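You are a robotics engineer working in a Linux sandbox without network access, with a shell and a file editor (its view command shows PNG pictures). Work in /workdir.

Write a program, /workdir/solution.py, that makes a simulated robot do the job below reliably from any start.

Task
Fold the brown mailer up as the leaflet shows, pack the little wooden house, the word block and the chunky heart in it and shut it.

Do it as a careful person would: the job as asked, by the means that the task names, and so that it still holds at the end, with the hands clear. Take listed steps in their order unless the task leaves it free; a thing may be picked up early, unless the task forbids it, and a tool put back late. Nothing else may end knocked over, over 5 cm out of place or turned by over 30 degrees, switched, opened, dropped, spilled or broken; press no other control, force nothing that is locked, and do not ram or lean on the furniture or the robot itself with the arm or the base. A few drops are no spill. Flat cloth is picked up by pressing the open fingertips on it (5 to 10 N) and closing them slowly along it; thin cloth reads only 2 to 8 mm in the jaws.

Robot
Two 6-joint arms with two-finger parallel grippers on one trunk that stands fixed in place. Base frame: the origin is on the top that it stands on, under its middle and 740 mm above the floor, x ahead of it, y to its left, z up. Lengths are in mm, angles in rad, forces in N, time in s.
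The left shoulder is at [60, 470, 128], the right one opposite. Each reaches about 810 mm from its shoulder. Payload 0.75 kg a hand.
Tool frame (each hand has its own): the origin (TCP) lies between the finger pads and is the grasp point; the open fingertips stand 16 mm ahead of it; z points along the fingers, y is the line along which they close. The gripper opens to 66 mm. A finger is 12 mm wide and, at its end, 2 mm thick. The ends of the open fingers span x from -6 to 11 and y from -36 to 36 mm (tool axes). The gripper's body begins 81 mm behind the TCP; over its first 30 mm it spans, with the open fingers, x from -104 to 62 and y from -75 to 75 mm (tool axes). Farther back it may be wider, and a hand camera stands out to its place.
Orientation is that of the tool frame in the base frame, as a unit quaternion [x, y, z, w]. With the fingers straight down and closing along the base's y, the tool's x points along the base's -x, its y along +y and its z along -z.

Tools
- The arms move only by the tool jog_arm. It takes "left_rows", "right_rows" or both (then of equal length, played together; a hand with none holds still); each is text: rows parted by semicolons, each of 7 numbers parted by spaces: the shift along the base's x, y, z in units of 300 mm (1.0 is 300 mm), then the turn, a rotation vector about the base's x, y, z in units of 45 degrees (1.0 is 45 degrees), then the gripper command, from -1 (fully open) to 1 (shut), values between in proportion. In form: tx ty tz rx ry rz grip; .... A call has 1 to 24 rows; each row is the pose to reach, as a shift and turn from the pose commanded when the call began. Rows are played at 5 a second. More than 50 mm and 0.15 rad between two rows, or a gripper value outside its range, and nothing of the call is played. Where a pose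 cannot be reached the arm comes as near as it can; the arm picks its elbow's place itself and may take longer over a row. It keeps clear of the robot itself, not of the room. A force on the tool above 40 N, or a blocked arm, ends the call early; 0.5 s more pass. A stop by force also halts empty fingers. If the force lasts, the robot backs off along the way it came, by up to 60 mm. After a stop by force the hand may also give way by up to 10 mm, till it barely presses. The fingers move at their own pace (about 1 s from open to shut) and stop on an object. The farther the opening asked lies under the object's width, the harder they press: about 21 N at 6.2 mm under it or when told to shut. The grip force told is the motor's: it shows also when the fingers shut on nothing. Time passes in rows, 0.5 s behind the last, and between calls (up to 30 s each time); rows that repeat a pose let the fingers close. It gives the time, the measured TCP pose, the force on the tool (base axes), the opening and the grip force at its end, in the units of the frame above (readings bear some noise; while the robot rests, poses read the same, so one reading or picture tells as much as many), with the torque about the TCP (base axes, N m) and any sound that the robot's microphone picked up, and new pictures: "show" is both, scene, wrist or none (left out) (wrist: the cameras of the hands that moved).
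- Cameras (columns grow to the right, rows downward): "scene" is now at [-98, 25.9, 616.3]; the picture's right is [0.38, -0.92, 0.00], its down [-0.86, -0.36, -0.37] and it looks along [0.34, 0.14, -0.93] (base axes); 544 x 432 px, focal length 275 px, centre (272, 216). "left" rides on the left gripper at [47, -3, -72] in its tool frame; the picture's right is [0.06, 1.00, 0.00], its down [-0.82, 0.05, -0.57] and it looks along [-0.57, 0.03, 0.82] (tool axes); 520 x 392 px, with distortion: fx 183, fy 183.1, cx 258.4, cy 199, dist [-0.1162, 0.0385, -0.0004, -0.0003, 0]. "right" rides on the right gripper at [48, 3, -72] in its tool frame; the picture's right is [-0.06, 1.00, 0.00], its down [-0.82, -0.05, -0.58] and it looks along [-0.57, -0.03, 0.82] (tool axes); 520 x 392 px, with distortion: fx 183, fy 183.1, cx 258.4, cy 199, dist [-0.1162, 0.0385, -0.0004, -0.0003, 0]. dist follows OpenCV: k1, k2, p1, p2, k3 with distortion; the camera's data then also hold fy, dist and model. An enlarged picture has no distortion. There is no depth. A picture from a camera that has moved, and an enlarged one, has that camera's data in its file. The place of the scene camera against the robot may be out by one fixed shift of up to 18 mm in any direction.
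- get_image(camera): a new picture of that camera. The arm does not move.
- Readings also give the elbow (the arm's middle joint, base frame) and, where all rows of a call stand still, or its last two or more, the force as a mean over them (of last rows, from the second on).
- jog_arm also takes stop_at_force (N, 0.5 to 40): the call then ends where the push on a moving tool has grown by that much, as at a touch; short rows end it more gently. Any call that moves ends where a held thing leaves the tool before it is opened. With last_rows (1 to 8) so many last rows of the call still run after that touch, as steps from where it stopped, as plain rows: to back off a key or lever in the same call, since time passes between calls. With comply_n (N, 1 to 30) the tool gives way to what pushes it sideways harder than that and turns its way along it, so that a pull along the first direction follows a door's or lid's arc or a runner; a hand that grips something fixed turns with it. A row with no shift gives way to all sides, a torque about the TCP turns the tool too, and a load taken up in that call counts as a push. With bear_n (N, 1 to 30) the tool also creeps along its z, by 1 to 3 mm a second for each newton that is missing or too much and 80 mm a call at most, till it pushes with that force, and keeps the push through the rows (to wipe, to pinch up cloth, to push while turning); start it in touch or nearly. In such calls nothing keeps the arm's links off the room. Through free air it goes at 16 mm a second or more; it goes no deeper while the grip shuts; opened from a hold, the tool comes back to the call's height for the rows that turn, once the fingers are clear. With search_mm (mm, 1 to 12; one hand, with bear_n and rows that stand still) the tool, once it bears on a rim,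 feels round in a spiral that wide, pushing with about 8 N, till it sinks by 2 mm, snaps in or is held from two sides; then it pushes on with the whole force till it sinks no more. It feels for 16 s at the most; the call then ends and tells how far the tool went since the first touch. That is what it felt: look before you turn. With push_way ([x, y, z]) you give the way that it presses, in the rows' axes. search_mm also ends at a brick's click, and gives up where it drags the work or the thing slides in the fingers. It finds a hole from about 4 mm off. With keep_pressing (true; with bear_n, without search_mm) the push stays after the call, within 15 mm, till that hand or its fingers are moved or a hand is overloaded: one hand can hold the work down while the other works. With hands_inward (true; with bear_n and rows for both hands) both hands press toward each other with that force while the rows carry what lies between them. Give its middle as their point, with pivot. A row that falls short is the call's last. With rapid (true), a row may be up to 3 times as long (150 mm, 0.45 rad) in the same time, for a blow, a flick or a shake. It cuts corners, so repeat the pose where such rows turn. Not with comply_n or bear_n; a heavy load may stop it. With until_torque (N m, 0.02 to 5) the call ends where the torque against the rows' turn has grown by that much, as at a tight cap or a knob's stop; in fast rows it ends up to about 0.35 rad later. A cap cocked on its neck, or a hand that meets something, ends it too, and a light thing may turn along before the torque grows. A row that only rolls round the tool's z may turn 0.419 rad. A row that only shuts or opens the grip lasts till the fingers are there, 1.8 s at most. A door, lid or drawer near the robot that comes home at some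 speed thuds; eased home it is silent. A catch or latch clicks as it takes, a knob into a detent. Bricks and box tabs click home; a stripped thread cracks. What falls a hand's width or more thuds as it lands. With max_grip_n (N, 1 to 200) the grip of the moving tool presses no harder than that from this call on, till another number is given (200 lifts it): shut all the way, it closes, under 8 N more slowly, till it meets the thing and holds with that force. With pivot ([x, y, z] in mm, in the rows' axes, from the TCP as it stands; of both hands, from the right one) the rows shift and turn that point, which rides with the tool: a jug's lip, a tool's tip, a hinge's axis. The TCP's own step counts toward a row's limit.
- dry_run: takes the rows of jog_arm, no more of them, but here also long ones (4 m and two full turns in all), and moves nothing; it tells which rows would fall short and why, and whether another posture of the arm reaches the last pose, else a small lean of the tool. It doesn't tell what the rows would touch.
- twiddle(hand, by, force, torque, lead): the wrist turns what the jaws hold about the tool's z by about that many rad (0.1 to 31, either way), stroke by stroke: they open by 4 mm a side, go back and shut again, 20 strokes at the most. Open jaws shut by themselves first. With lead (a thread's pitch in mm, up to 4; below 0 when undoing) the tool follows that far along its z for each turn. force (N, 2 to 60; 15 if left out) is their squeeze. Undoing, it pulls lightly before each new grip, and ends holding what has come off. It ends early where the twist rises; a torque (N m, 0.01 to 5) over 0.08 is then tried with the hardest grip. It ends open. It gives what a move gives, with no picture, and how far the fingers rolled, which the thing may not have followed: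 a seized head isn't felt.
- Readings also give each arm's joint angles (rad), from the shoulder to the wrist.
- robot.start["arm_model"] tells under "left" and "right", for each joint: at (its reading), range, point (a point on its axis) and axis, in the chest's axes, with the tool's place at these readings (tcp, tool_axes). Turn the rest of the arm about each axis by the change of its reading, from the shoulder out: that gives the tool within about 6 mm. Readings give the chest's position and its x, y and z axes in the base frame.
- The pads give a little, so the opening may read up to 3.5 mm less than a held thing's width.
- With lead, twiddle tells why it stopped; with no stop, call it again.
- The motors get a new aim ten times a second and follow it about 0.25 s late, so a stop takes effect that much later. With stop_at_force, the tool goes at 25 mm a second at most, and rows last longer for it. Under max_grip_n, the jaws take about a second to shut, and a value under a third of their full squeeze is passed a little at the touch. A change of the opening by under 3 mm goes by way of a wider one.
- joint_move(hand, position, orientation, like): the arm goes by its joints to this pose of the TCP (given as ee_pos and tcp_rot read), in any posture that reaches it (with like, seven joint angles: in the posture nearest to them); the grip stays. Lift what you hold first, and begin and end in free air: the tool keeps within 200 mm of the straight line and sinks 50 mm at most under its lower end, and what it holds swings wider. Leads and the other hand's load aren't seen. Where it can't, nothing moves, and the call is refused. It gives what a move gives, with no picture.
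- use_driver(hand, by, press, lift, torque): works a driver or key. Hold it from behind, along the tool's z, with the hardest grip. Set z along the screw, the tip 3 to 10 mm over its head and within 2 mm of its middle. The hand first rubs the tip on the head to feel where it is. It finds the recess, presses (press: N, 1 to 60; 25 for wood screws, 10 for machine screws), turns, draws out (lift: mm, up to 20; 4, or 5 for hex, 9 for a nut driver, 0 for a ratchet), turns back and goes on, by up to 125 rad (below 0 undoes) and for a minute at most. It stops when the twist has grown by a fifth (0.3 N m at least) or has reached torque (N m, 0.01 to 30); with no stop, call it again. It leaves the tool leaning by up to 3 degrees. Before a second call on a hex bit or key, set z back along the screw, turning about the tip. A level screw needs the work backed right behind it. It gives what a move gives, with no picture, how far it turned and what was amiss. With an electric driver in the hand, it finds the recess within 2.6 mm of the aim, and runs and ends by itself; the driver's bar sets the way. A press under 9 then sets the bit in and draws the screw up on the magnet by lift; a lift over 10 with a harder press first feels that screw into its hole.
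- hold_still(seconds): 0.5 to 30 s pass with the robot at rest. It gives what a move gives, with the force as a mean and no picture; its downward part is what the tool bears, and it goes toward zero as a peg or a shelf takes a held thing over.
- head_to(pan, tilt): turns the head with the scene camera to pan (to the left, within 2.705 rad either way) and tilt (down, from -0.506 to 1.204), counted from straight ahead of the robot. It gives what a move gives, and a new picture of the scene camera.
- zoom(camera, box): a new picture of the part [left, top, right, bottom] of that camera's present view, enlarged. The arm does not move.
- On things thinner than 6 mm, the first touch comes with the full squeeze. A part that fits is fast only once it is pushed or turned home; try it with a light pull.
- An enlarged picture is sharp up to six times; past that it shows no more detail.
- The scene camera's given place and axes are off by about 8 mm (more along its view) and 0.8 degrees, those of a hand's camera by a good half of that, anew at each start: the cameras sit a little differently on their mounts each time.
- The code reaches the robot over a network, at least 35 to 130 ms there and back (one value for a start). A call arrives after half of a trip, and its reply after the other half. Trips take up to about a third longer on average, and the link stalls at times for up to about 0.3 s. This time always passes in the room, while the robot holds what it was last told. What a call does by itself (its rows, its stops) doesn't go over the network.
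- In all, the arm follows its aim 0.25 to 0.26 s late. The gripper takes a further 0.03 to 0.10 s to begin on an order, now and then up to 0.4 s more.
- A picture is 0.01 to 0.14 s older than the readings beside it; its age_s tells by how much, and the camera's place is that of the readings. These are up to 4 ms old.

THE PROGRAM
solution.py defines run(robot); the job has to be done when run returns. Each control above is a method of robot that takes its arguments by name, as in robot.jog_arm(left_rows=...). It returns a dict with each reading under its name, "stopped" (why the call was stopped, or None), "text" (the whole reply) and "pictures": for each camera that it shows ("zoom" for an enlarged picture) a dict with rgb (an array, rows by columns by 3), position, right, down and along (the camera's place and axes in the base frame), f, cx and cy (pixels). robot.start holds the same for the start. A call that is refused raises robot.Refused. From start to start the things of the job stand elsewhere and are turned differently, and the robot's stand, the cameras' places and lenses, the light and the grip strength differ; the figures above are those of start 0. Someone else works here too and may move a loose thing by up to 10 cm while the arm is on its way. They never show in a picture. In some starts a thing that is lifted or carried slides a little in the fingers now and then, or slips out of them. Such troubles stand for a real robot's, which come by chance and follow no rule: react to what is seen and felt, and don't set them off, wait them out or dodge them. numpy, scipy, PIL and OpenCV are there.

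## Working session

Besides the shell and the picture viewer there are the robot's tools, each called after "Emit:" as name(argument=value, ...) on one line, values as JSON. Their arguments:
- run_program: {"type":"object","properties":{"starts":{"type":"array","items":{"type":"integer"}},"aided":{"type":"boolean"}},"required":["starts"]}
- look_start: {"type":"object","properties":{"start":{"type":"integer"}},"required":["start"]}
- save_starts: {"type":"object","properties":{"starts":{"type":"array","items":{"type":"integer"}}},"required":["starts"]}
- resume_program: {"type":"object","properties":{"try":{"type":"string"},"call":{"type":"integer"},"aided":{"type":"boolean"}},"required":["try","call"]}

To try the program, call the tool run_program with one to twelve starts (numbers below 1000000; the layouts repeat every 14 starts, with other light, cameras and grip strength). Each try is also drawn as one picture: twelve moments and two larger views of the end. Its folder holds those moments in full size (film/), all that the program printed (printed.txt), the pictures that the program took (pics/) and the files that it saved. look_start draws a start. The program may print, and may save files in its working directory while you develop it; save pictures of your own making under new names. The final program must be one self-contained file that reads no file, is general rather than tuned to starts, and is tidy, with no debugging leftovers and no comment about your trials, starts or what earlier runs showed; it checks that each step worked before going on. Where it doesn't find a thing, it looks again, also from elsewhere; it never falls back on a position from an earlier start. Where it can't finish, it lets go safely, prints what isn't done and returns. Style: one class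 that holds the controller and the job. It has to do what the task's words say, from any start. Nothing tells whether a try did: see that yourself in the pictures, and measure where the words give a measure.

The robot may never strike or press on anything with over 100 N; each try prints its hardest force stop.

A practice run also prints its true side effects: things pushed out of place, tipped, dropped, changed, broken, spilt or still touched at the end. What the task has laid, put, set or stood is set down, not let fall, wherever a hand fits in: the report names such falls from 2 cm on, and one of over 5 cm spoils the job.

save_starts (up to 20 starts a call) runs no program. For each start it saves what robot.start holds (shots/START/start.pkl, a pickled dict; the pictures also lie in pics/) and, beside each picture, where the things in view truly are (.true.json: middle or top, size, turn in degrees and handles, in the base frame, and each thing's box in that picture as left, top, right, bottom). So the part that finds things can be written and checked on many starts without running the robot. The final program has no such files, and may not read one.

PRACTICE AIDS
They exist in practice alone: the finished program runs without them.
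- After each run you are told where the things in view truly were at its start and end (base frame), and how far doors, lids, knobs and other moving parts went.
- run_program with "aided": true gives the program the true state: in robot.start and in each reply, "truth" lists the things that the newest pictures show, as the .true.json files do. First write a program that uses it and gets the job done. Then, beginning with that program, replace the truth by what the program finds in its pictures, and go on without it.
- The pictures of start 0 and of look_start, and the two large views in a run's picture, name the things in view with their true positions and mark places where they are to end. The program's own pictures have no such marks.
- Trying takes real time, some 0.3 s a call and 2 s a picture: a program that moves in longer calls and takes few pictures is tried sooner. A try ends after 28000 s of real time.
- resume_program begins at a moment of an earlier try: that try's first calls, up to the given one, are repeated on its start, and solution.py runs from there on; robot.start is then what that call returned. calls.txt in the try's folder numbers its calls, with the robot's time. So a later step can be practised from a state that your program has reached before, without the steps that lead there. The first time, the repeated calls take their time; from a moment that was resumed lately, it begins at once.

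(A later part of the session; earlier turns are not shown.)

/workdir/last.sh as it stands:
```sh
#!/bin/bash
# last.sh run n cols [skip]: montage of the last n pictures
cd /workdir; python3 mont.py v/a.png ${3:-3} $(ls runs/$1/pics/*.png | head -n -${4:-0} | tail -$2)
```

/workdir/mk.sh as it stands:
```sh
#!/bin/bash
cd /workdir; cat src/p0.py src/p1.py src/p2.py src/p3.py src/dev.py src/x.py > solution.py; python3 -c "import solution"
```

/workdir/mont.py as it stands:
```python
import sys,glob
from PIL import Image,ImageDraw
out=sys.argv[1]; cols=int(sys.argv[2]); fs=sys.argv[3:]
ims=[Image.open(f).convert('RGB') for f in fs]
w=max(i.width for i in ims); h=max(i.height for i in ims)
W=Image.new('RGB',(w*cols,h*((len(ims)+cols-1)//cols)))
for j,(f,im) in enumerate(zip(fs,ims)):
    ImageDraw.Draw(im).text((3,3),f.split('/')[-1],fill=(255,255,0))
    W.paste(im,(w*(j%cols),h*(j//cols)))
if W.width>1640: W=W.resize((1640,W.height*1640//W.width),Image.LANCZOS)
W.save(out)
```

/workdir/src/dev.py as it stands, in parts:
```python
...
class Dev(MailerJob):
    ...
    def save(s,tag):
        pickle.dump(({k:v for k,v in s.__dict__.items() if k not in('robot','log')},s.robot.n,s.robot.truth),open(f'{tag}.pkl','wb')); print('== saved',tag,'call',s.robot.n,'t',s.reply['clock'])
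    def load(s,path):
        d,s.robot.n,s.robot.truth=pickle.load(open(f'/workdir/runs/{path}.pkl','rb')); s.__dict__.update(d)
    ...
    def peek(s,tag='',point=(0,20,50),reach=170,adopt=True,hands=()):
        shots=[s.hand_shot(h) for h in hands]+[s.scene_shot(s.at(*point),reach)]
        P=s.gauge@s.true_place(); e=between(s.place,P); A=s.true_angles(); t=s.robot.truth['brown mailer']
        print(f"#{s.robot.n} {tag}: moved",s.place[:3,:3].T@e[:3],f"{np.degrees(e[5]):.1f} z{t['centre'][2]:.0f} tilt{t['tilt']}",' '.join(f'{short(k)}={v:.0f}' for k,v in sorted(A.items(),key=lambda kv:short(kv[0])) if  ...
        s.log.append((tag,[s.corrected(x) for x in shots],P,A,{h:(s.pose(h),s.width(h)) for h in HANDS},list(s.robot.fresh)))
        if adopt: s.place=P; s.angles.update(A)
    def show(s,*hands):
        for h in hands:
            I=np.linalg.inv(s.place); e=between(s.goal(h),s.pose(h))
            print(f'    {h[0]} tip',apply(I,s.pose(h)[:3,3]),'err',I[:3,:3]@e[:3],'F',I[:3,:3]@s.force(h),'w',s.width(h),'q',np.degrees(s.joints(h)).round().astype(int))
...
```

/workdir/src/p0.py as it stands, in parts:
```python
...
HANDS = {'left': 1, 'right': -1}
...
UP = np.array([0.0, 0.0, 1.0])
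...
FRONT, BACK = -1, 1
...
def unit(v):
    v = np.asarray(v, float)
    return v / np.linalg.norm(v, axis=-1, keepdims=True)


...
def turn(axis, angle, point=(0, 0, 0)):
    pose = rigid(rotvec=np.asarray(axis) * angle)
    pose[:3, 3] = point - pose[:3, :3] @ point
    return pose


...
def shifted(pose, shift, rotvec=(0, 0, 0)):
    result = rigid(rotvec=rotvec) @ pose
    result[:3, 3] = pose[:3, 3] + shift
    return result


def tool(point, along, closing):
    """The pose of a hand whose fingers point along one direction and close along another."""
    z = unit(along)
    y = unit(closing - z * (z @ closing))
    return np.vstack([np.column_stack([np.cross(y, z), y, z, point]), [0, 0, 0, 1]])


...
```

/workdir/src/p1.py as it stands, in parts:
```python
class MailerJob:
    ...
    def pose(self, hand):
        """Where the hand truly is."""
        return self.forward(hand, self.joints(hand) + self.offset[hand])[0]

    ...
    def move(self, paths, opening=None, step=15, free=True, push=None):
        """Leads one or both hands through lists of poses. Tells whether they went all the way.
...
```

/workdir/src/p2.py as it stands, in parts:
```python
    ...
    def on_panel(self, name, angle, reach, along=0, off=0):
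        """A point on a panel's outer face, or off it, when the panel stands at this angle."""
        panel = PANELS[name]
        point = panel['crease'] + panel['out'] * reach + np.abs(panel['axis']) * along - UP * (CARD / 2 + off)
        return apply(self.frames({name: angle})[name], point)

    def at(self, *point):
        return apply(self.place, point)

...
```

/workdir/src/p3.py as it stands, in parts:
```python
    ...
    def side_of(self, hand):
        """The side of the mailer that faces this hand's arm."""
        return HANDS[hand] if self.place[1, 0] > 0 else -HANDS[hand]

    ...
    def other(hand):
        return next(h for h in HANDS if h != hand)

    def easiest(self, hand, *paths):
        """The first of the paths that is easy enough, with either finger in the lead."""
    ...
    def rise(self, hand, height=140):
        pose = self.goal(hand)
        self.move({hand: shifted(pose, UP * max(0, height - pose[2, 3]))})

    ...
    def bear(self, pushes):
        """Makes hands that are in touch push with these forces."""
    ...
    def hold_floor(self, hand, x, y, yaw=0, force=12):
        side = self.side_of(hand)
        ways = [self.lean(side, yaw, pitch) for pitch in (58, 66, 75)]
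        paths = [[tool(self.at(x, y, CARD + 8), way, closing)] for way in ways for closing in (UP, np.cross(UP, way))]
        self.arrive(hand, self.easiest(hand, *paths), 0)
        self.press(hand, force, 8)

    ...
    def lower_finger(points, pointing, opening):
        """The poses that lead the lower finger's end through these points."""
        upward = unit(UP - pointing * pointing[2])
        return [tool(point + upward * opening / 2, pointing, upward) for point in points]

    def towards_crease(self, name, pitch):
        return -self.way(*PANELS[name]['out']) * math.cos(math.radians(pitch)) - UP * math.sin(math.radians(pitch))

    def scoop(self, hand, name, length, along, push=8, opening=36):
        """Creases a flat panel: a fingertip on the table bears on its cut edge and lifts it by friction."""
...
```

Emit:
resume_program(try="runs/019_start2", call=53, aided=true)

```text
start 2: the program crashed; ended at 128 s after 38 calls; force stops 0; side effects: none; picture: runs/024_start2/film.png
truly, at the start (base frame, mm): brown mailer middle [222.0, -42.0, 2.0], turned 91.0 degrees; little wooden house middle [217.0, 343.0, 13.0], turned -102.0 degrees; brown mailer inside top [218.0, -42.0, 3.0], turned 91.0 degrees; word block middle [209.0, 264.0, 13.0], turned 169.0 degrees; chunky heart middle [225.0, 424.0, 13.0], turned -178.0 degrees; brown mailer front wall middle [303.0, -41.0, 2.0], turned to 0.0 degrees (shut 90.0, open 0.0); brown mailer right front ear middle [300.0, 70.0, 2.0], turned to -0.0 degrees (shut 90.0, open 0.0); brown mailer right outer wall middle [221.0, 78.0, 2.0], turned to -0.0 degrees (shut 90.0, open 0.0); brown mailer right wall top middle [220.0, 110.0, 2.0], turned to 0.0 degrees (shut 90.0, open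 0.0); brown mailer right inner wall middle [220.0, 141.0, 2.0], turned to 0.0 degrees (shut 90.0, open 0.0); brown mailer left front ear middle [303.0, -151.0, 2.0], turned to -0.0 degrees (shut 90.0, open 0.0); brown mailer back wall middle [141.0, -43.0, 2.0], turned to -0.0 degrees (shut 90.0, open 0.0); brown mailer right back ear middle [141.0, 68.0, 2.0], turned to 0.0 degrees (shut 90.0, open 0.0); brown mailer left outer wall middle [224.0, -161.0, 2.0], turned to -0.0 degrees (shut 90.0, open 0.0); brown mailer left wall top middle [224.0, -193.0, 2.0], turned to 0.0 degrees (shut 90.0, open 0.0); brown mailer left back ear middle [144.0, -153.0, 2.0], turned to 0.0 degrees (shut 90.0, open 0.0)
truly, at the end (base frame, mm): brown mailer middle [222.0, -39.0, 2.0], turned 90.0 degrees; little wooden house middle [217.0, 343.0, 13.0], turned -102.0 degrees; brown mailer inside top [218.0, -39.0, 3.0], turned 90.0 degrees; word block middle [209.0, 264.0, 13.0], turned 169.0 degrees; chunky heart middle [225.0, 424.0, 13.0], turned -178.0 degrees; brown mailer front wall middle [289.0, -38.0, 26.0], turned to 61.1 degrees (shut 90.0, open 0.0); brown mailer left front ear middle [289.0, -148.0, 25.0], turned to 0.1 degrees (shut 90.0, open 0.0); brown mailer back wall middle [141.0, -39.0, 2.0], turned to 0.0 degrees (shut 90.0, open 0.0); brown mailer right front ear middle [287.0, 72.0, 25.0], turned to 0.2 degrees (shut 90.0, open 0.0); brown mailer left outer wall middle [223.0, -158.0, 2.0], turned to 0.2 degrees (shut 90.0, open 0.0); brown mailer left back ear middle [144.0, -150.0, 2.0], turned to 0.2 degrees (shut 90.0, open 0.0); brown mailer right outer wall middle [222.0, 81.0, 2.0], turned to 0.3 degrees (shut 90.0, open 0.0); brown mailer right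 back ear middle [142.0, 71.0, 2.0], turned to 0.0 degrees (shut 90.0, open 0.0); brown mailer left wall top middle [224.0, -190.0, 2.0], turned to -0.0 degrees (shut 90.0, open 0.0); brown mailer lid middle [62.0, -40.0, 2.0], turned to -0.0 degrees (shut 90.0, open 0.0); brown mailer right wall top middle [221.0, 113.0, 2.0], turned to -0.0 degrees (shut 90.0, open 0.0)
truly, parts that move: brown mailer front wall turns from 90 (shut) to 0 (open) degrees: 0 at the start, 0 to 109.5 on the way, 61.1 at the end; brown mailer right front ear turns from 90 (shut) to 0 (open) degrees: -0 at the start, -0 to 0.2 on the way, 0.2 at the end; brown mailer right outer wall turns from 90 (shut) to 0 (open) degrees: -0 at the start, -0 to 0.4 on the way, 0.3 at the end; brown mailer right wall top turns from 90 (shut) to 0 (open) degrees: 0 at the start, 0 to 0 on the way, -0 at the end; brown mailer right inner wall turns from 90 (shut) to 0 (open) degrees: 0 at the start, 0 to 0 on the way, 0 at the end; brown mailer left front ear turns from 90 (shut) to 0 (open) degrees: -0 at the start, -0 to 0.1 on the way, 0.1 at the end; brown mailer back wall turns from 90 (shut) to 0 (open) degrees: -0 at the start, -0 to -0 on the way, 0 at the end; brown mailer right back ear turns from 90 (shut) to 0 (open) degrees: 0 at the start, 0 to 0 on the way, 0 at the end
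 FW=2
#68 rest: moved [2.  1.6 0. ] -0.3 z2 tilt0 FW=2
    strain right [0.44, 0.47, 0.37, 0.41, 0.33, 0.37] 0
    r tip [-22.1 -40.   55.7] err [-0.1  0.2 -1.4] F [ 2.5 -6.2 -2.6] w 36.3 q [ 51  41  67  30  97 -44]
#73 pushed 90: moved [ 0.4 -0.8  0. ] -0.1 z2 tilt0 FW=90
#75 rest: moved [ 0.6 -0.8  0. ] -0.0 z2 tilt0 FW=44
    strain right [0.42, 0.46, 0.37, 0.4, 0.33, 0.37] 0
    r tip [-22.4 -29.2  55.1] err [-0.3 -0.4 -0.9] F [ 4.5 -8.2 -3.9] w 36.6 q [ 52  40  69  30  96 -44]
#79 pushed 105: moved [ 0.2 -0.2  0. ] 0.0 z2 tilt0 FW=104
#81 rest: moved [ 0.4 -0.4  0. ] 0.2 z2 tilt0 FW=55
    strain right [0.41, 0.44, 0.36, 0.4, 0.33, 0.36] 0
    r tip [-22.7 -24.8  56.2] err [-0.7 -1.2  1.8] F [-4.5 -2.5  0.9] w 35.9 q [ 52  40  70  30  95 -44]
#86 pushed 112: moved [ 0.2 -0.6  0. ] -0.2 z2 tilt0 FW=109
#88 rest: moved [ 0.2 -0.6  0. ] -0.2 z2 tilt0 FW=61
REFUSED 91 joint_move it found no way there; nothing moved
Traceback (most recent call last):
  File "solution.py", line 707, in run
    try: experiment(j)
         ~~~~~~~~~~^^^
  File "solution.py", line 717, in experiment
    j.rise(hand); j.rise(o); j.park(o); j.peek('up'); j.save('front')
                             ~~~~~~^^^
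  File "solution.py", line 371, in park
    return self.swing_to(hand, [tool(vec(270, side * 370, 200), vec(0, 0, -1), vec(0.45 * side, 1, 0))])
           ~~~~~~~~~~~~~^^^^^^^^^^^^^^^^^^^^^^^^^^^^^^^^^^^^^^^^^^^^^^^^^^^^^^^^^^^^^^^^^^^^^^^^^^^^^^^^
  File "solution.py", line 355, in swing_to
    self.reply = self.robot.joint_move(
                 ~~~~~~~~~~~~~~~~~~~~~^
  File "solution.py", line 666, in f
    try: rep=getattr(s._r,k)(**kw)
             ~~~~~~~~~~~~~~~^^^^^^
Refused: it found no way there; nothing moved
```

```bash
cd /workdir && head -12 runs/024*/printed.txt; tail -30 runs/024*/replies.txt | cut -c1-400; ./last.sh 024_start2 9 3
```

```text
    strain left [0.37, 0.34, 0.34, 0.37, 0.27, 0.25, 0.24, 0.31, 0.3, 0.28, 0.27, 0.41] 1
    l tip [-16.    2.1   3.1] err [-1.1  2.1  2.1] F [ 1.4 -0.3  7.3] w 0.0 q [68 28 97 29 26 46]
    l tip [-15.5   1.8   2.9] err [ 0.5 -0.3 -0.2] F [-8.4 -3.5 13.6] w 0.0 q [67 28 97 30 26 46]
#58 held: moved [-0.4 -0.2  0. ] -0.0 z2 tilt0 
    strain right [0.44, 0.47, 0.37, 0.41, 0.33, 0.36] 0
    r tip [-24.  -98.   12.6] err [-2.  -2.1  0.5] F [  6.8 -12.1   4.5] w 36.1 q [ 46  53  52  27 101 -47]
    table 0.5811551508917585
    l tip [-13.3   2.4   2.6] err [ 0.2  0.  -0.1] F [-4.9  7.9 14. ] w 0.0 q [68 28 97 29 27 46]
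    r tip [-22.7 -93.7  12.8] err [1.2 4.3 0.2] F [  1.9 -16.3   4.8] w 37.0 q [ 47  53  52  28 101 -47]
    l tip [-11.7   0.9   2.6] err [ 1.8 -1.5 -0.1] F [-4.6  6.3 14.2] w 0.0 q [67 28 98 29 27 46]
    r tip [-19.7 -65.5  49. ] err [ 4.3 14.7 -6.6] F [ 8.2 -7.4 -0.7] w 35.9 q [ 49  48  56  29 104 -45]
#66 scooped: moved [1.8 1.8 0. ] -0.3 z2 tilt0 FW=2
right_width: 35.9
right_grip_force: 0.0
right_joint angles: [0.86, 0.73, 0.0, 0.871, 0.557, 1.957, -0.648]
right_elbow: [217.4, -285.6, 309.7]
right joints allow a turn about the tool's z of: [3.665, -2.269]
chest position: [0.1, -0.1, 127.9]
chest axes: [[1.0, 0.0, 0.0001], [0.0, 1.0, 0.0], [-0.0001, 0.0, 1.0]]
head pan, tilt: [-0.134, 1.105]
--- 90 jog_arm {'left_rows': '-0.01803 -0.03431 0.08476 -0.05270 -0.00899 -0.00855 1.00000;-0.03854 -0.06453 0.17109 -0.10557 -0.01680 -0.01766 1.00000;-0.03972 -0.06380 0.19398 -0.10601 -0.01590 -0.01908 1.00000;-0.04078 -0.06260 0.21682 -0.10616 -0.01535 -0.02014 1.00000;-0.04195 -0.06187 0.23971 -0.10658 -0.01448 -0.02161 1.00000;-0.04303 -0.06067 0.26257 -0.10673 -0.01394 -0.02274 1.00000;-0.0
clock: 128.1
left_ee_pos: [221.6, -43.8, 156.3]
left_tcp_rot: [-0.007, 0.957, -0.288, -0.018]
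left_ft_force: [-0.1, 0.4, -3.4]
left_wrist_torque: [-0.17, -0.02, 0.08]
left_width: 0.0
left_grip_force: 24.6
left_joint angles: [1.178, 0.302, 0.0, 1.517, 0.337, 0.812, 1.023]
left_elbow: [118.3, 338.6, 397.9]
right_ee_pos: [288.7, -53.9, 149.9]
right_tcp_rot: [0.68, -0.653, -0.248, 0.224]
right_ft_force: [0.4, 1.1, -3.0]
right_wrist_torque: [0.09, -0.14, -0.06]
right_width: 35.9
right_grip_force: 0.1
right_joint angles: [0.86, 0.728, 0.0, 0.867, 0.557, 1.958, -0.648]
right_elbow: [217.4, -285.6, 309.7]
left joints allow a turn about the tool's z of: [4.014, -1.92]
chest position: [0.1, -0.1, 127.9]
chest axes: [[1.0, 0.0, 0.0], [0.0, 1.0, 0.0], [0.0, 0.0, 1.0]]
head pan, tilt: [-0.134, 1.105]
```

View /workdir/v/a.png

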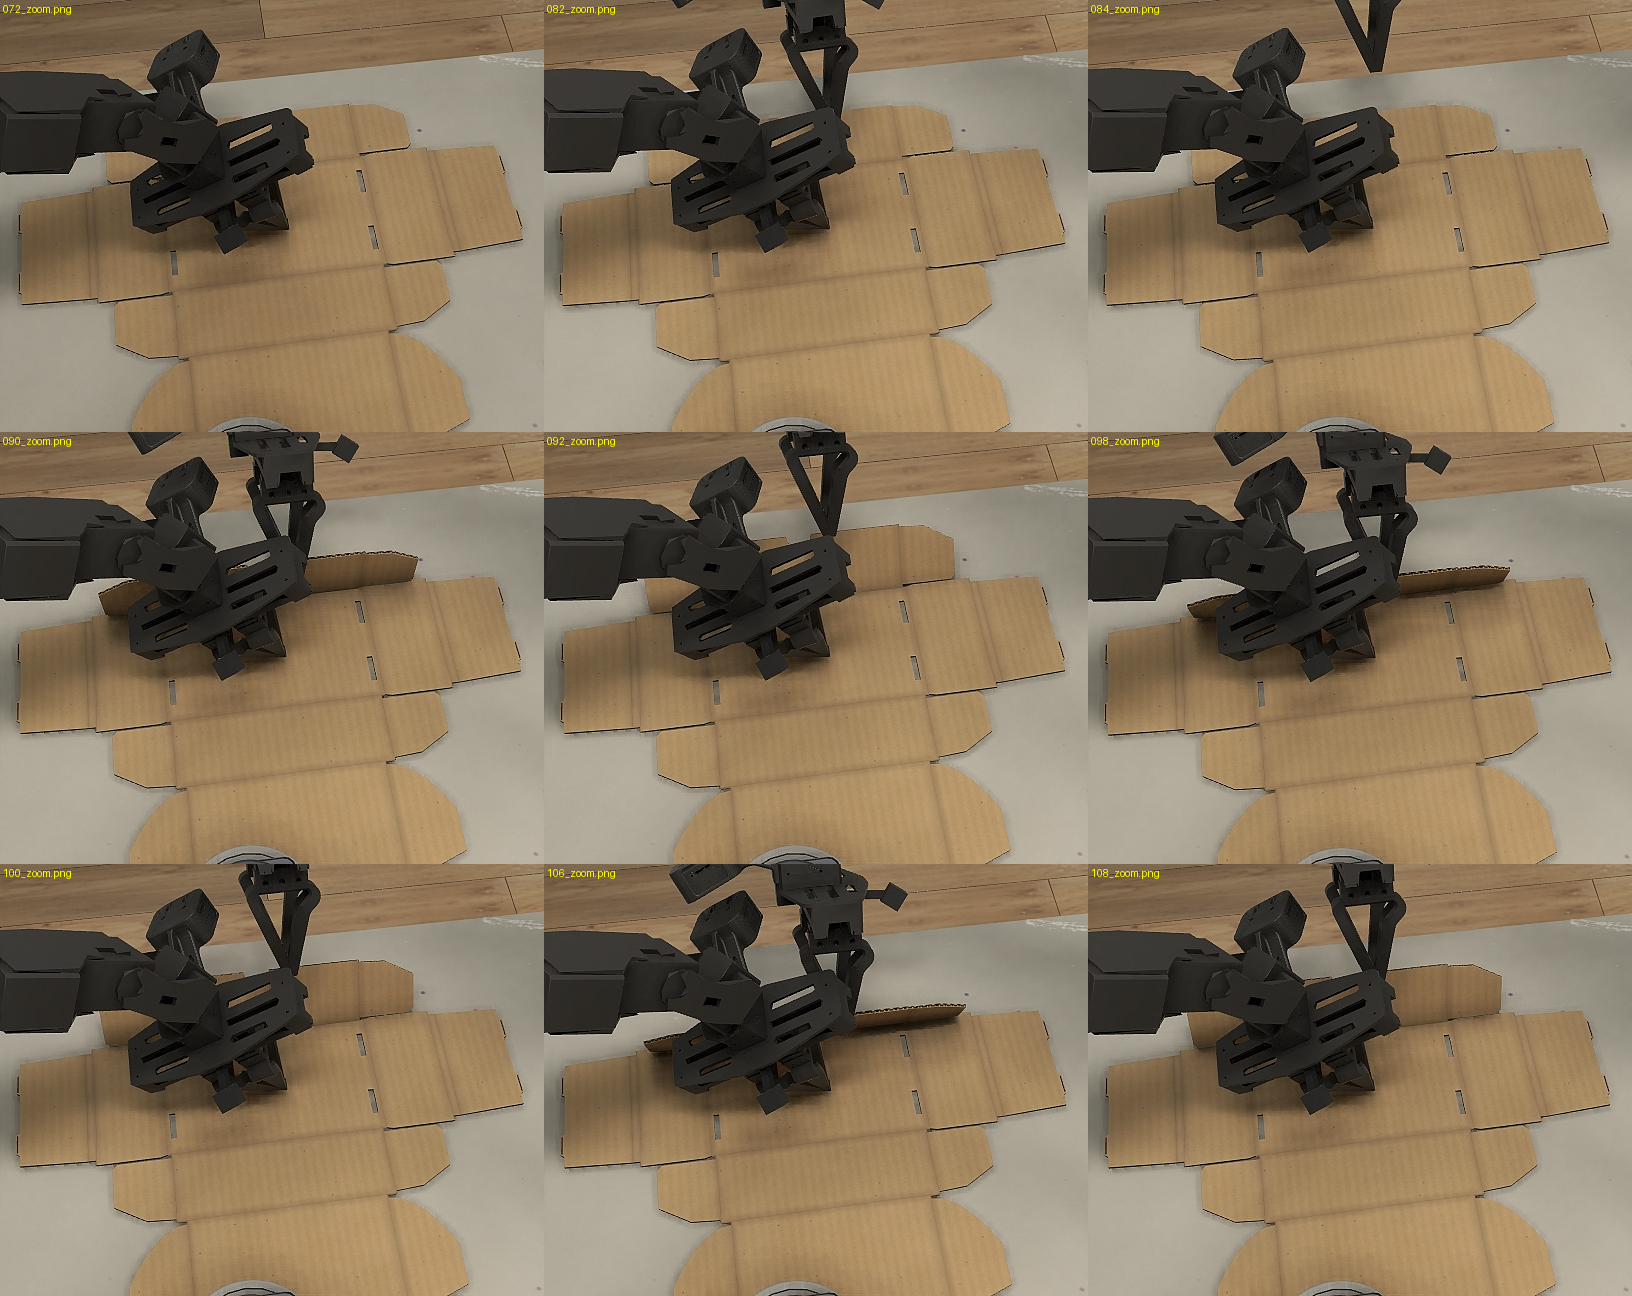

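```bash
cd /workdir && cat > src/x.py <<'EOF'
def experiment(j):
    j.load('019_start2/cal'); self=j; W=('wall',FRONT)
    hand=min(HANDS,key=lambda h:np.linalg.norm(j.at(0,-200,0)-j.model[h]['point'][1])); s=j.side_of(hand); o=j.other(hand)
    j.hold_floor(o,s*15,16,yaw=5); j.show(o); j.peek('held')
    j.scoop(hand,W,57.2,s*22); j.peek('rest')
    def push(a,dwell):
        now=j.angles[W]
        pts=[j.on_panel(W,now,66,s*22,7),j.on_panel(W,now,50,s*22,5),*(j.on_panel(W,x,44,s*22) for x in np.linspace(max(now,40),a,8))]
        pts=[np.maximum(p,(-np.inf,-np.inf,2.5)) for p in pts]
        way=j.towards_crease(W,50); flip=j.pose(hand)[2,1]<0
        f=lambda P:[p@turn(UP,np.pi) if flip else p for p in j.lower_finger(P,way,36)]
        j.move({hand:f(pts)},step=8)
        if dwell: j.reply=j.robot.hold_still(seconds=dwell)
        j.show(hand); j.peek(f'pushed {a} dwell {dwell} t{j.reply["clock"]}',adopt=False)
        j.move({hand:f([j.on_panel(W,x,44,s*22) for x in np.linspace(a,a-60,4)]+[j.on_panel(W,a-60,66,s*22)])},step=12)
        j.peek(f'rest t{j.reply["clock"]}')
    push(90,0); j.robot.hold_still(seconds=20); j.peek('20s later')
    push(90,0); push(90,20); j.robot.hold_still(seconds=20); j.peek('20s later')
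    push(110,0); push(125,0); push(135,0); push(145,0); j.robot.hold_still(seconds=20); j.peek('20s later')
EOF
./mk.sh
```

```text
(no output)
```

Emit:
resume_program(try="runs/019_start2", call=53, aided=true)

```text
start 2: the program ran to its end; ended at 225 s after 51 calls; force stops 0; side effects: mailer is still touched; picture: runs/025_start2/film.png
truly, at the start (base frame, mm): brown mailer middle [222.0, -42.0, 2.0], turned 91.0 degrees; little wooden house middle [217.0, 343.0, 13.0], turned -102.0 degrees; brown mailer inside top [218.0, -42.0, 3.0], turned 91.0 degrees; word block middle [209.0, 264.0, 13.0], turned 169.0 degrees; chunky heart middle [225.0, 424.0, 13.0], turned -178.0 degrees; brown mailer front wall middle [303.0, -41.0, 2.0], turned to 0.0 degrees (shut 90.0, open 0.0); brown mailer right front ear middle [300.0, 70.0, 2.0], turned to -0.0 degrees (shut 90.0, open 0.0); brown mailer right outer wall middle [221.0, 78.0, 2.0], turned to -0.0 degrees (shut 90.0, open 0.0); brown mailer right wall top middle [220.0, 110.0, 2.0], turned to 0.0 degrees (shut 90.0, open 0.0); brown mailer right inner wall middle [220.0, 141.0, 2.0], turned to 0.0 degrees (shut 90.0, open 0.0); brown mailer left front ear middle [303.0, -151.0, 2.0], turned to -0.0 degrees (shut 90.0, open 0.0); brown mailer back wall middle [141.0, -43.0, 2.0], turned to -0.0 degrees (shut 90.0, open 0.0); brown mailer right back ear middle [141.0, 68.0, 2.0], turned to 0.0 degrees (shut 90.0, open 0.0); brown mailer left outer wall middle [224.0, -161.0, 2.0], turned to -0.0 degrees (shut 90.0, open 0.0); brown mailer left wall top middle [224.0, -193.0, 2.0], turned to 0.0 degrees (shut 90.0, open 0.0); brown mailer left back ear middle [144.0, -153.0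, 2.0], turned to 0.0 degrees (shut 90.0, open 0.0)
truly, at the end (base frame, mm): brown mailer middle [227.0, -37.0, 2.0], turned 91.0 degrees; little wooden house middle [217.0, 343.0, 13.0], turned -102.0 degrees; brown mailer inside top [223.0, -37.0, 3.0], turned 91.0 degrees; word block middle [209.0, 264.0, 13.0], turned 169.0 degrees; chunky heart middle [225.0, 424.0, 13.0], turned -178.0 degrees; brown mailer front wall middle [287.0, -36.0, 29.0], turned to 73.7 degrees (shut 90.0, open 0.0); brown mailer back wall middle [145.0, -38.0, 2.0], turned to 0.0 degrees (shut 90.0, open 0.0); brown mailer left front ear middle [289.0, -146.0, 27.0], turned to -1.0 degrees (shut 90.0, open 0.0); brown mailer left outer wall middle [228.0, -156.0, 2.0], turned to 0.0 degrees (shut 90.0, open 0.0); brown mailer left back ear middle [149.0, -148.0, 2.0], turned to 0.1 degrees (shut 90.0, open 0.0); brown mailer right outer wall middle [225.0, 83.0, 2.0], turned to 0.0 degrees (shut 90.0, open 0.0); brown mailer right back ear middle [145.0, 73.0, 2.0], turned to 0.0 degrees (shut 90.0, open 0.0); brown mailer right front ear middle [286.0, 75.0, 27.0], turned to -1.0 degrees (shut 90.0, open 0.0); brown mailer left wall top middle [229.0, -188.0, 2.0], turned to -0.0 degrees (shut 90.0, open 0.0); brown mailer lid middle [66.0, -39.0, 2.0], turned to -0.0 degrees (shut 90.0, open 0.0); brown mailer right wall top middle [224.0, 115.0, 2.0], turned to -0.0 degrees (shut 90.0, open 0.0)
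truly, parts that move: brown mailer front wall turns from 90 (shut) to 0 (open) degrees: 0 at the start, 0 to 135.4 on the way, 73.7 at the end; brown mailer right front ear turns from 90 (shut) to 0 (open) degrees: -0 at the start, -1.6 to -0 on the way, -1 at the end; brown mailer right outer wall turns from 90 (shut) to 0 (open) degrees: -0 at the start, -0 to 0.3 on the way, 0 at the end; brown mailer right wall top turns from 90 (shut) to 0 (open) degrees: 0 at the start, 0 to 0 on the way, -0 at the end; brown mailer right inner wall turns from 90 (shut) to 0 (open) degrees: 0 at the start, 0 to 0 on the way, 0 at the end; brown mailer left front ear turns from 90 (shut) to 0 (open) degrees: -0 at the start, -1.6 to 0.1 on the way, -1 at the end; brown mailer back wall turns from 90 (shut) to 0 (open) degrees: -0 at the start, -0 to 0.1 on the way, 0 at the end; brown mailer right back ear turns from 90 (shut) to 0 (open) degrees: 0 at the start, 0 to 0 on the way, 0 at the end
.41, 0.33, 0.37] 0
    r tip [-23.4 -97.8  12.8] err [-1.4 -1.9  0.4] F [ 7.6 -9.2  0.8] w 35.9 q [ 46  54  51  27 102 -47]
    table 0.8162084145872655
    l tip [-15.2  14.5   2.9] err [ 1.2 -0.8  0.1] F [-5.3  7.  12.9] w 0.0 q [70 27 99 20 24 61]
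    r tip [-22.3 -93.1  13. ] err [1.2 4.7 0.3] F [-4.5 -8.7  0.3] w 37.7 q [ 47  54  51  28 102 -47]
    l tip [-14.6  14.    2.6] err [ 1.8 -1.2 -0.2] F [-6.1  6.5 12.8] w 0.0 q [70 27 99 20 24 61]
    r tip [-22.2 -76.   53.5] err [ 1.2  3.9 -2.2] F [ 10.4 -15.8   1.7] w 36.8 q [ 48  48  55  29 103 -45]
#67 scooped: moved [1.2 1.6 0. ] -0.3 z2 tilt0 FW=44
#69 rest: moved [ 2.  -0.6  0. ] 0.0 z2 tilt0 FW=17
    r tip [-25.  -47.5  54.1] err [-3.  -7.3 -3. ] F [  7.3 -12.1  -1.1] w 36.6 q [ 50  42  65  29  98 -44]
#71 pushed 90 dwell 0 t97.9: moved [ 0.2 -0.4  0. ] 0.0 z2 tilt0 FW=79
#73 rest t101.0: moved [ 0.4 -0.4  0. ] 0.0 z2 tilt0 FW=39
#75 20s later: moved [ 0.8 -1.6  0. ] 0.0 z2 tilt0 FW=39
    r tip [-21.8 -43.   54.3] err [ 0.2 -2.8 -2.7] F [  9.5 -11.5  -3. ] w 36.4 q [ 51  43  63  30  99 -44]
#77 pushed 90 dwell 0 t125.4: moved [0. 0. 0.] 0.0 z2 tilt0 FW=84
#79 rest t128.5: moved [ 0.2 -0.   0. ] 0.0 z2 tilt0 FW=43
    r tip [-22.8 -42.1  57.6] err [-0.8 -1.9  0.5] F [ 3.2 -5.5 -2.5] w 36.7 q [ 50  42  64  30  98 -44]
#82 pushed 90 dwell 20 t152.3: moved [ 0.4 -0.4  0. ] 0.1 z2 tilt0 FW=86
#84 rest t155.5: moved [ 0.4 -0.6  0. ] 0.3 z2 tilt0 FW=50
#86 20s later: moved [-0.  -0.4  0. ] -0.2 z2 tilt0 FW=50
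    r tip [-22.6 -29.9  55. ] err [-0.6 -4.8  0.1] F [ 7.5 -9.8 -0.2] w 36.3 q [ 52  41  67  30  97 -44]
#88 pushed 110 dwell 0 t179.6: moved [0. 0. 0.] 0.0 z2 tilt0 FW=102
#90 rest t182.8: moved [0. 0. 0.] 0.0 z2 tilt0 FW=55
    r tip [-22.3 -18.8  49.3] err [-0.3 -4.1 -0.7] F [ 9.3 -9.2 -1.4] w 36.5 q [ 52  40  70  31  94 -44]
#92 pushed 125 dwell 0 t186.2: moved [0. 0. 0.] 0.0 z2 tilt0 FW=120
#94 rest t188.9: moved [-0.  -0.4  0. ] 0.0 z2 tilt0 FW=62
    r tip [-22.1 -12.6  45.8] err [-0.  -4.   0.6] F [ 7.5 -8.9 -0.2] w 36.1 q [ 53  40  72  31  93 -44]
#96 pushed 135 dwell 0 t193.9: moved [ 0.2 -0.   0. ] -0.1 z2 tilt0 FW=129
#98 rest t196.7: moved [ 0.2 -0.   0. ] -0.1 z2 tilt0 FW=68
    r tip [-21.8  -9.2  42.6] err [ 0.2 -5.6  3.1] F [  7.9 -11.1   1.2] w 36.4 q [ 53  39  73  31  92 -44]
#100 pushed 145 dwell 0 t201.6: moved [ 0.2 -0.   0. ] 0.0 z2 tilt0 FW=135 e+f=-2 e-f=-2
#102 rest t204.2: moved [ 0.2 -0.   0. ] 0.0 z2 tilt0 FW=74
#104 20s later: moved [-0.  -0.4  0. ] 0.2 z2 tilt0 FW=74
```

```bash
cd /workdir && cut -c1-150 runs/025*/printed.txt
```

```text
    strain left [0.41, 0.39, 0.37, 0.42, 0.32, 0.26, 0.24, 0.52, 0.29, 0.28, 0.26, 0.78] 1
    l tip [-17.3  14.9   3.2] err [-2.3 -1.   2.2] F [-0.1 -0.5  7.2] w 0.0 q [71 27 99 21 23 60]
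    l tip [-15.8  15.    2.9] err [ 1.5  0.  -0.3] F [-4.6  0.1 11.7] w 0.0 q [71 27 99 20 23 61]
#60 held: moved [ 1.2 -0.2  0. ] -0.0 z2 tilt0 
    strain right [0.44, 0.48, 0.38, 0.41, 0.33, 0.37] 0
    r tip [-23.4 -97.8  12.8] err [-1.4 -1.9  0.4] F [ 7.6 -9.2  0.8] w 35.9 q [ 46  54  51  27 102 -47]
    table 0.8162084145872655
    l tip [-15.2  14.5   2.9] err [ 1.2 -0.8  0.1] F [-5.3  7.  12.9] w 0.0 q [70 27 99 20 24 61]
    r tip [-22.3 -93.1  13. ] err [1.2 4.7 0.3] F [-4.5 -8.7  0.3] w 37.7 q [ 47  54  51  28 102 -47]
    l tip [-14.6  14.    2.6] err [ 1.8 -1.2 -0.2] F [-6.1  6.5 12.8] w 0.0 q [70 27 99 20 24 61]
    r tip [-22.2 -76.   53.5] err [ 1.2  3.9 -2.2] F [ 10.4 -15.8   1.7] w 36.8 q [ 48  48  55  29 103 -45]
#67 scooped: moved [1.2 1.6 0. ] -0.3 z2 tilt0 FW=44
#69 rest: moved [ 2.  -0.6  0. ] 0.0 z2 tilt0 FW=17
    r tip [-25.  -47.5  54.1] err [-3.  -7.3 -3. ] F [  7.3 -12.1  -1.1] w 36.6 q [ 50  42  65  29  98 -44]
#71 pushed 90 dwell 0 t97.9: moved [ 0.2 -0.4  0. ] 0.0 z2 tilt0 FW=79
#73 rest t101.0: moved [ 0.4 -0.4  0. ] 0.0 z2 tilt0 FW=39
#75 20s later: moved [ 0.8 -1.6  0. ] 0.0 z2 tilt0 FW=39
    r tip [-21.8 -43.   54.3] err [ 0.2 -2.8 -2.7] F [  9.5 -11.5  -3. ] w 36.4 q [ 51  43  63  30  99 -44]
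#77 pushed 90 dwell 0 t125.4: moved [0. 0. 0.] 0.0 z2 tilt0 FW=84
#79 rest t128.5: moved [ 0.2 -0.   0. ] 0.0 z2 tilt0 FW=43
    r tip [-22.8 -42.1  57.6] err [-0.8 -1.9  0.5] F [ 3.2 -5.5 -2.5] w 36.7 q [ 50  42  64  30  98 -44]
#82 pushed 90 dwell 20 t152.3: moved [ 0.4 -0.4  0. ] 0.1 z2 tilt0 FW=86
#84 rest t155.5: moved [ 0.4 -0.6  0. ] 0.3 z2 tilt0 FW=50
#86 20s later: moved [-0.  -0.4  0. ] -0.2 z2 tilt0 FW=50
    r tip [-22.6 -29.9  55. ] err [-0.6 -4.8  0.1] F [ 7.5 -9.8 -0.2] w 36.3 q [ 52  41  67  30  97 -44]
#88 pushed 110 dwell 0 t179.6: moved [0. 0. 0.] 0.0 z2 tilt0 FW=102
#90 rest t182.8: moved [0. 0. 0.] 0.0 z2 tilt0 FW=55
    r tip [-22.3 -18.8  49.3] err [-0.3 -4.1 -0.7] F [ 9.3 -9.2 -1.4] w 36.5 q [ 52  40  70  31  94 -44]
#92 pushed 125 dwell 0 t186.2: moved [0. 0. 0.] 0.0 z2 tilt0 FW=120
#94 rest t188.9: moved [-0.  -0.4  0. ] 0.0 z2 tilt0 FW=62
    r tip [-22.1 -12.6  45.8] err [-0.  -4.   0.6] F [ 7.5 -8.9 -0.2] w 36.1 q [ 53  40  72  31  93 -44]
#96 pushed 135 dwell 0 t193.9: moved [ 0.2 -0.   0. ] -0.1 z2 tilt0 FW=129
#98 rest t196.7: moved [ 0.2 -0.   0. ] -0.1 z2 tilt0 FW=68
    r tip [-21.8  -9.2  42.6] err [ 0.2 -5.6  3.1] F [  7.9 -11.1   1.2] w 36.4 q [ 53  39  73  31  92 -44]
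#100 pushed 145 dwell 0 t201.6: moved [ 0.2 -0.   0. ] 0.0 z2 tilt0 FW=135 e+f=-2 e-f=-2
#102 rest t204.2: moved [ 0.2 -0.   0. ] 0.0 z2 tilt0 FW=74
#104 20s later: moved [-0.  -0.4  0. ] 0.2 z2 tilt0 FW=74
```

```bash
cd /workdir
cat > src/x.py <<'EOF'
def experiment(j):
    j.load('019_start2/cal'); self=j; W=('wall',FRONT)
    hand=min(HANDS,key=lambda h:np.linalg.norm(j.at(0,-200,0)-j.model[h]['point'][1])); s=j.side_of(hand); o=j.other(hand)
    j.hold_floor(o,s*10,19,yaw=5,force=13); j.peek('held')
    j.scoop(hand,W,57.2,s*22,push=11); j.peek('rest')
    flip=j.pose(hand)[2,1]<0; way=j.towards_crease(W,50)
    f=lambda P:[p@turn(UP,np.pi) if flip else p for p in j.lower_finger(P,way,36)]
    def push(a,dwell):
        now=j.angles[W]
        pts=[j.on_panel(W,now,66,s*25,7),j.on_panel(W,now,50,s*25,5),*(j.on_panel(W,x,44,s*25) for x in np.linspace(max(now,40),a,8))]
        pts=[np.maximum(p,(-np.inf,-np.inf,2.5)) for p in pts]
        j.move({hand:f(pts)},step=8,free=False)
        if dwell: j.reply=j.robot.hold_still(seconds=dwell)
        j.show(hand); j.peek(f'pushed {a} dwell {dwell} t{j.reply["clock"]}',adopt=False)
        j.move({hand:f([j.on_panel(W,x,44,s*25) for x in np.linspace(a,a*0.45,6)]+[j.on_panel(W,a*0.45,66,s*25)])},step=12,free=False)
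        j.peek(f'rest t{j.reply["clock"]}')
    push(140,10); push(140,30); push(155,10); push(170,10); push(185,10); j.save('over')
EOF
./mk.sh
```

```text
(no output)
```

Emit:
resume_program(try="runs/019_start2", call=53, aided=true)

```text
start 2: the program ran to its end; ended at 206 s after 40 calls; force stops 0; side effects: mailer is still touched; picture: runs/026_start2/film.png
truly, at the start (base frame, mm): brown mailer middle [222.0, -42.0, 2.0], turned 91.0 degrees; little wooden house middle [217.0, 343.0, 13.0], turned -102.0 degrees; brown mailer inside top [218.0, -42.0, 3.0], turned 91.0 degrees; word block middle [209.0, 264.0, 13.0], turned 169.0 degrees; chunky heart middle [225.0, 424.0, 13.0], turned -178.0 degrees; brown mailer front wall middle [303.0, -41.0, 2.0], turned to 0.0 degrees (shut 90.0, open 0.0); brown mailer right front ear middle [300.0, 70.0, 2.0], turned to -0.0 degrees (shut 90.0, open 0.0); brown mailer right outer wall middle [221.0, 78.0, 2.0], turned to -0.0 degrees (shut 90.0, open 0.0); brown mailer right wall top middle [220.0, 110.0, 2.0], turned to 0.0 degrees (shut 90.0, open 0.0); brown mailer right inner wall middle [220.0, 141.0, 2.0], turned to 0.0 degrees (shut 90.0, open 0.0); brown mailer left front ear middle [303.0, -151.0, 2.0], turned to -0.0 degrees (shut 90.0, open 0.0); brown mailer back wall middle [141.0, -43.0, 2.0], turned to -0.0 degrees (shut 90.0, open 0.0); brown mailer right back ear middle [141.0, 68.0, 2.0], turned to 0.0 degrees (shut 90.0, open 0.0); brown mailer left outer wall middle [224.0, -161.0, 2.0], turned to -0.0 degrees (shut 90.0, open 0.0); brown mailer left wall top middle [224.0, -193.0, 2.0], turned to 0.0 degrees (shut 90.0, open 0.0); brown mailer left back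 ear middle [144.0, -153.0, 2.0], turned to 0.0 degrees (shut 90.0, open 0.0)
truly, at the end (base frame, mm): brown mailer middle [218.0, -38.0, 2.0], turned 90.0 degrees; little wooden house middle [217.0, 343.0, 13.0], turned -102.0 degrees; brown mailer inside top [214.0, -38.0, 3.0], turned 90.0 degrees; word block middle [209.0, 264.0, 13.0], turned 169.0 degrees; chunky heart middle [225.0, 424.0, 13.0], turned -178.0 degrees; brown mailer front wall middle [273.0, -39.0, 30.0], turned to 83.2 degrees (shut 90.0, open 0.0); brown mailer back wall middle [136.0, -38.0, 2.0], turned to 0.1 degrees (shut 90.0, open 0.0); brown mailer left front ear middle [273.0, -149.0, 28.0], turned to -1.2 degrees (shut 90.0, open 0.0); brown mailer right outer wall middle [218.0, 81.0, 2.0], turned to 0.1 degrees (shut 90.0, open 0.0); brown mailer left outer wall middle [217.0, -158.0, 2.0], turned to 0.1 degrees (shut 90.0, open 0.0); brown mailer right front ear middle [274.0, 72.0, 28.0], turned to -1.2 degrees (shut 90.0, open 0.0); brown mailer right back ear middle [138.0, 72.0, 2.0], turned to 0.4 degrees (shut 90.0, open 0.0); brown mailer left back ear middle [138.0, -149.0, 2.0], turned to 0.3 degrees (shut 90.0, open 0.0); brown mailer right wall top middle [218.0, 113.0, 2.0], turned to -0.0 degrees (shut 90.0, open 0.0); brown mailer lid middle [57.0, -38.0, 2.0], turned to -0.1 degrees (shut 90.0, open 0.0); brown mailer left wall top middle [217.0, -190.0, 2.0], turned to -0.1 degrees (shut 90.0, open 0.0)
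truly, parts that move: brown mailer front wall turns from 90 (shut) to 0 (open) degrees: 0 at the start, 0 to 139.7 on the way, 83.2 at the end; brown mailer right front ear turns from 90 (shut) to 0 (open) degrees: -0 at the start, -10.3 to 0.2 on the way, -1.2 at the end; brown mailer right outer wall turns from 90 (shut) to 0 (open) degrees: -0 at the start, -0 to 0.7 on the way, 0.1 at the end; brown mailer right wall top turns from 90 (shut) to 0 (open) degrees: 0 at the start, 0 to 0 on the way, -0 at the end; brown mailer right inner wall turns from 90 (shut) to 0 (open) degrees: 0 at the start, 0 to 0 on the way, 0 at the end; brown mailer left front ear turns from 90 (shut) to 0 (open) degrees: -0 at the start, -10.3 to 0.5 on the way, -1.2 at the end; brown mailer back wall turns from 90 (shut) to 0 (open) degrees: -0 at the start, -0 to 0.2 on the way, 0.1 at the end; brown mailer right back ear turns from 90 (shut) to 0 (open) degrees: 0 at the start, 0 to 0.5 on the way, 0.4 at the end
    strain left [0.42, 0.4, 0.38, 0.43, 0.33, 0.27, 0.25, 0.53, 0.31, 0.27, 0.25, 0.79] 1
    l tip [-9.9 20.6  3.1] err [0.1 1.6 2.1] F [3.2 0.3 8.2] w 0.0 q [ 71  26 101  21  22  60]
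#58 held: moved [-0.2 -0.2  0. ] -0.0 z2 tilt0 
    strain right [0.44, 0.47, 0.37, 0.41, 0.33, 0.37] 0
    r tip [-23.4 -98.7  12.7] err [-1.4 -2.8  0.3] F [  5.7 -12.1   4.1] w 35.8 q [ 46  54  51  27 102 -47]
    table 0.8795659467399446
    l tip [-5.2 20.3  2.8] err [ 2.1 -0.5 -0.1] F [-3.   9.2 15.2] w 0.0 q [ 71  26 101  20  24  61]
    r tip [-21.5 -90.1  15. ] err [1.9 8.6 2.3] F [-8.2 -9.6  2.1] w 37.7 q [ 47  54  51  28 103 -47]
    l tip [-3.8 15.8  2.6] err [ 3.6 -5.1 -0.3] F [-2.5  7.2 14.2] w 0.0 q [ 70  26 101  20  24  61]
    r tip [-20.6 -73.2  49.9] err [ 2.8  7.7 -5.8] F [  7.6 -15.5   0.2] w 36.7 q [ 48  49  55  29 104 -45]
#65 scooped: moved [2.3 7.4 0. ] -0.7 z2 tilt0 FW=38
#67 rest: moved [2.7 6.6 0. ] -1.0 z2 tilt0 FW=14
    r tip [-27.  -11.8  45. ] err [-2.  -5.9  2.5] F [ 2.4 -6.9 -0.6] w 36.5 q [ 53  37  77  31  90 -44]
#71 pushed 140 dwell 10 t108.9: moved [ 0.6 -1.   0. ] 0.1 z2 tilt0 FW=132
#73 rest t112.3: moved [ 0.6 -1.   0. ] 0.1 z2 tilt0 FW=78
    r tip [-26.3  -8.8  46.7] err [-1.3 -2.9  4.2] F [ 3.  -5.7  0.1] w 36.6 q [ 54  36  78  31  89 -45]
#76 pushed 140 dwell 30 t146.3: moved [ 0.  -0.8  0. ] 0.0 z2 tilt0 FW=133
#78 rest t149.6: moved [ 0.2 -1.   0. ] -0.1 z2 tilt0 FW=79
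    r tip [-23.2 -10.5  41.8] err [  1.8 -11.    8.8] F [  6.3 -13.3   6.5] w 36.2 q [ 53  36  79  32  87 -44]
#81 pushed 155 dwell 10 t165.0: moved [0.2 0.  0. ] -0.0 z2 tilt0 FW=135 e+f=-2 e-f=-2
#83 rest t168.4: moved [0.2 0.  0. ] -0.0 z2 tilt0 FW=80
    r tip [-20.  -11.1  38.8] err [  5.1 -15.5  16.6] F [  3.8 -13.8  21.1] w 35.5 q [ 53  36  79  33  86 -45]
#86 pushed 170 dwell 10 t183.6: moved [0. 0. 0.] 0.0 z2 tilt0 FW=138 e+f=-6 e-f=-6
#88 rest t186.9: moved [0. 0. 0.] 0.0 z2 tilt0 FW=82
    r tip [-17.7 -11.1  37.1] err [  7.3 -16.4  23. ] F [  4.2 -15.6  27.5] w 35.2 q [ 53  36  79  33  85 -46]
#91 pushed 185 dwell 10 t201.9: moved [0.2 0.2 0. ] 0.0 z2 tilt0 FW=140 e+f=-10 e-f=-10
#93 rest t205.3: moved [0.2 0.  0. ] 0.0 z2 tilt0 FW=83
== saved over call 93 t 205.3
```

```bash
cd /workdir
cat > src/x.py <<'EOF'
def experiment(j):
    j.load('026_start2/over'); self=j; W=('wall',FRONT); hand,o,s='right','left',-1
    j.rise(hand,120); E=('ear',s,FRONT)
    way=unit(j.way(0.3,0.25,-1))
    def f(P):
        return j.easiest(hand,[tool(p,way,j.way(0,1,0)) for p in P])
    def ear(a,dwell):
        now=j.angles[E]
        P=[j.on_panel(E,now,36,-80,14)+UP*45,j.on_panel(E,now,36,-80,14)]+[j.on_panel(E,x,36,-80,6) for x in np.linspace(now,a,10)]
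        path=f(P); j.move({hand:path[0]},{hand:0}); j.move({hand:path[1:]},step=8,free=False)
        j.reply=j.robot.hold_still(seconds=dwell); j.show(hand); j.peek(f'ear {a}',adopt=False)
        j.move({hand:path[:4:-1]+[shifted(path[5],UP*60)]},step=10,free=False); j.peek('rest')
    ear(110,8); ear(160,8)
    def out(a):
        P=[j.on_panel(W,j.angles[W],44,s*45,-18)+UP*40,j.on_panel(W,j.angles[W],44,s*45,-18)]+[j.on_panel(W,x,44,s*45,-6) for x in np.linspace(j.angles[W],a,6)]
        path=f(P); j.move({hand:path[0]}); j.move({hand:path[1:]},step=8,free=False)
        j.reply=j.robot.hold_still(seconds=10); j.peek(f'out {a}',adopt=False)
        j.move({hand:path[::-1]},step=10,free=False); j.peek('rest')
    out(60); out(30); out(0)
EOF
./mk.sh
```

```text
(no output)
```

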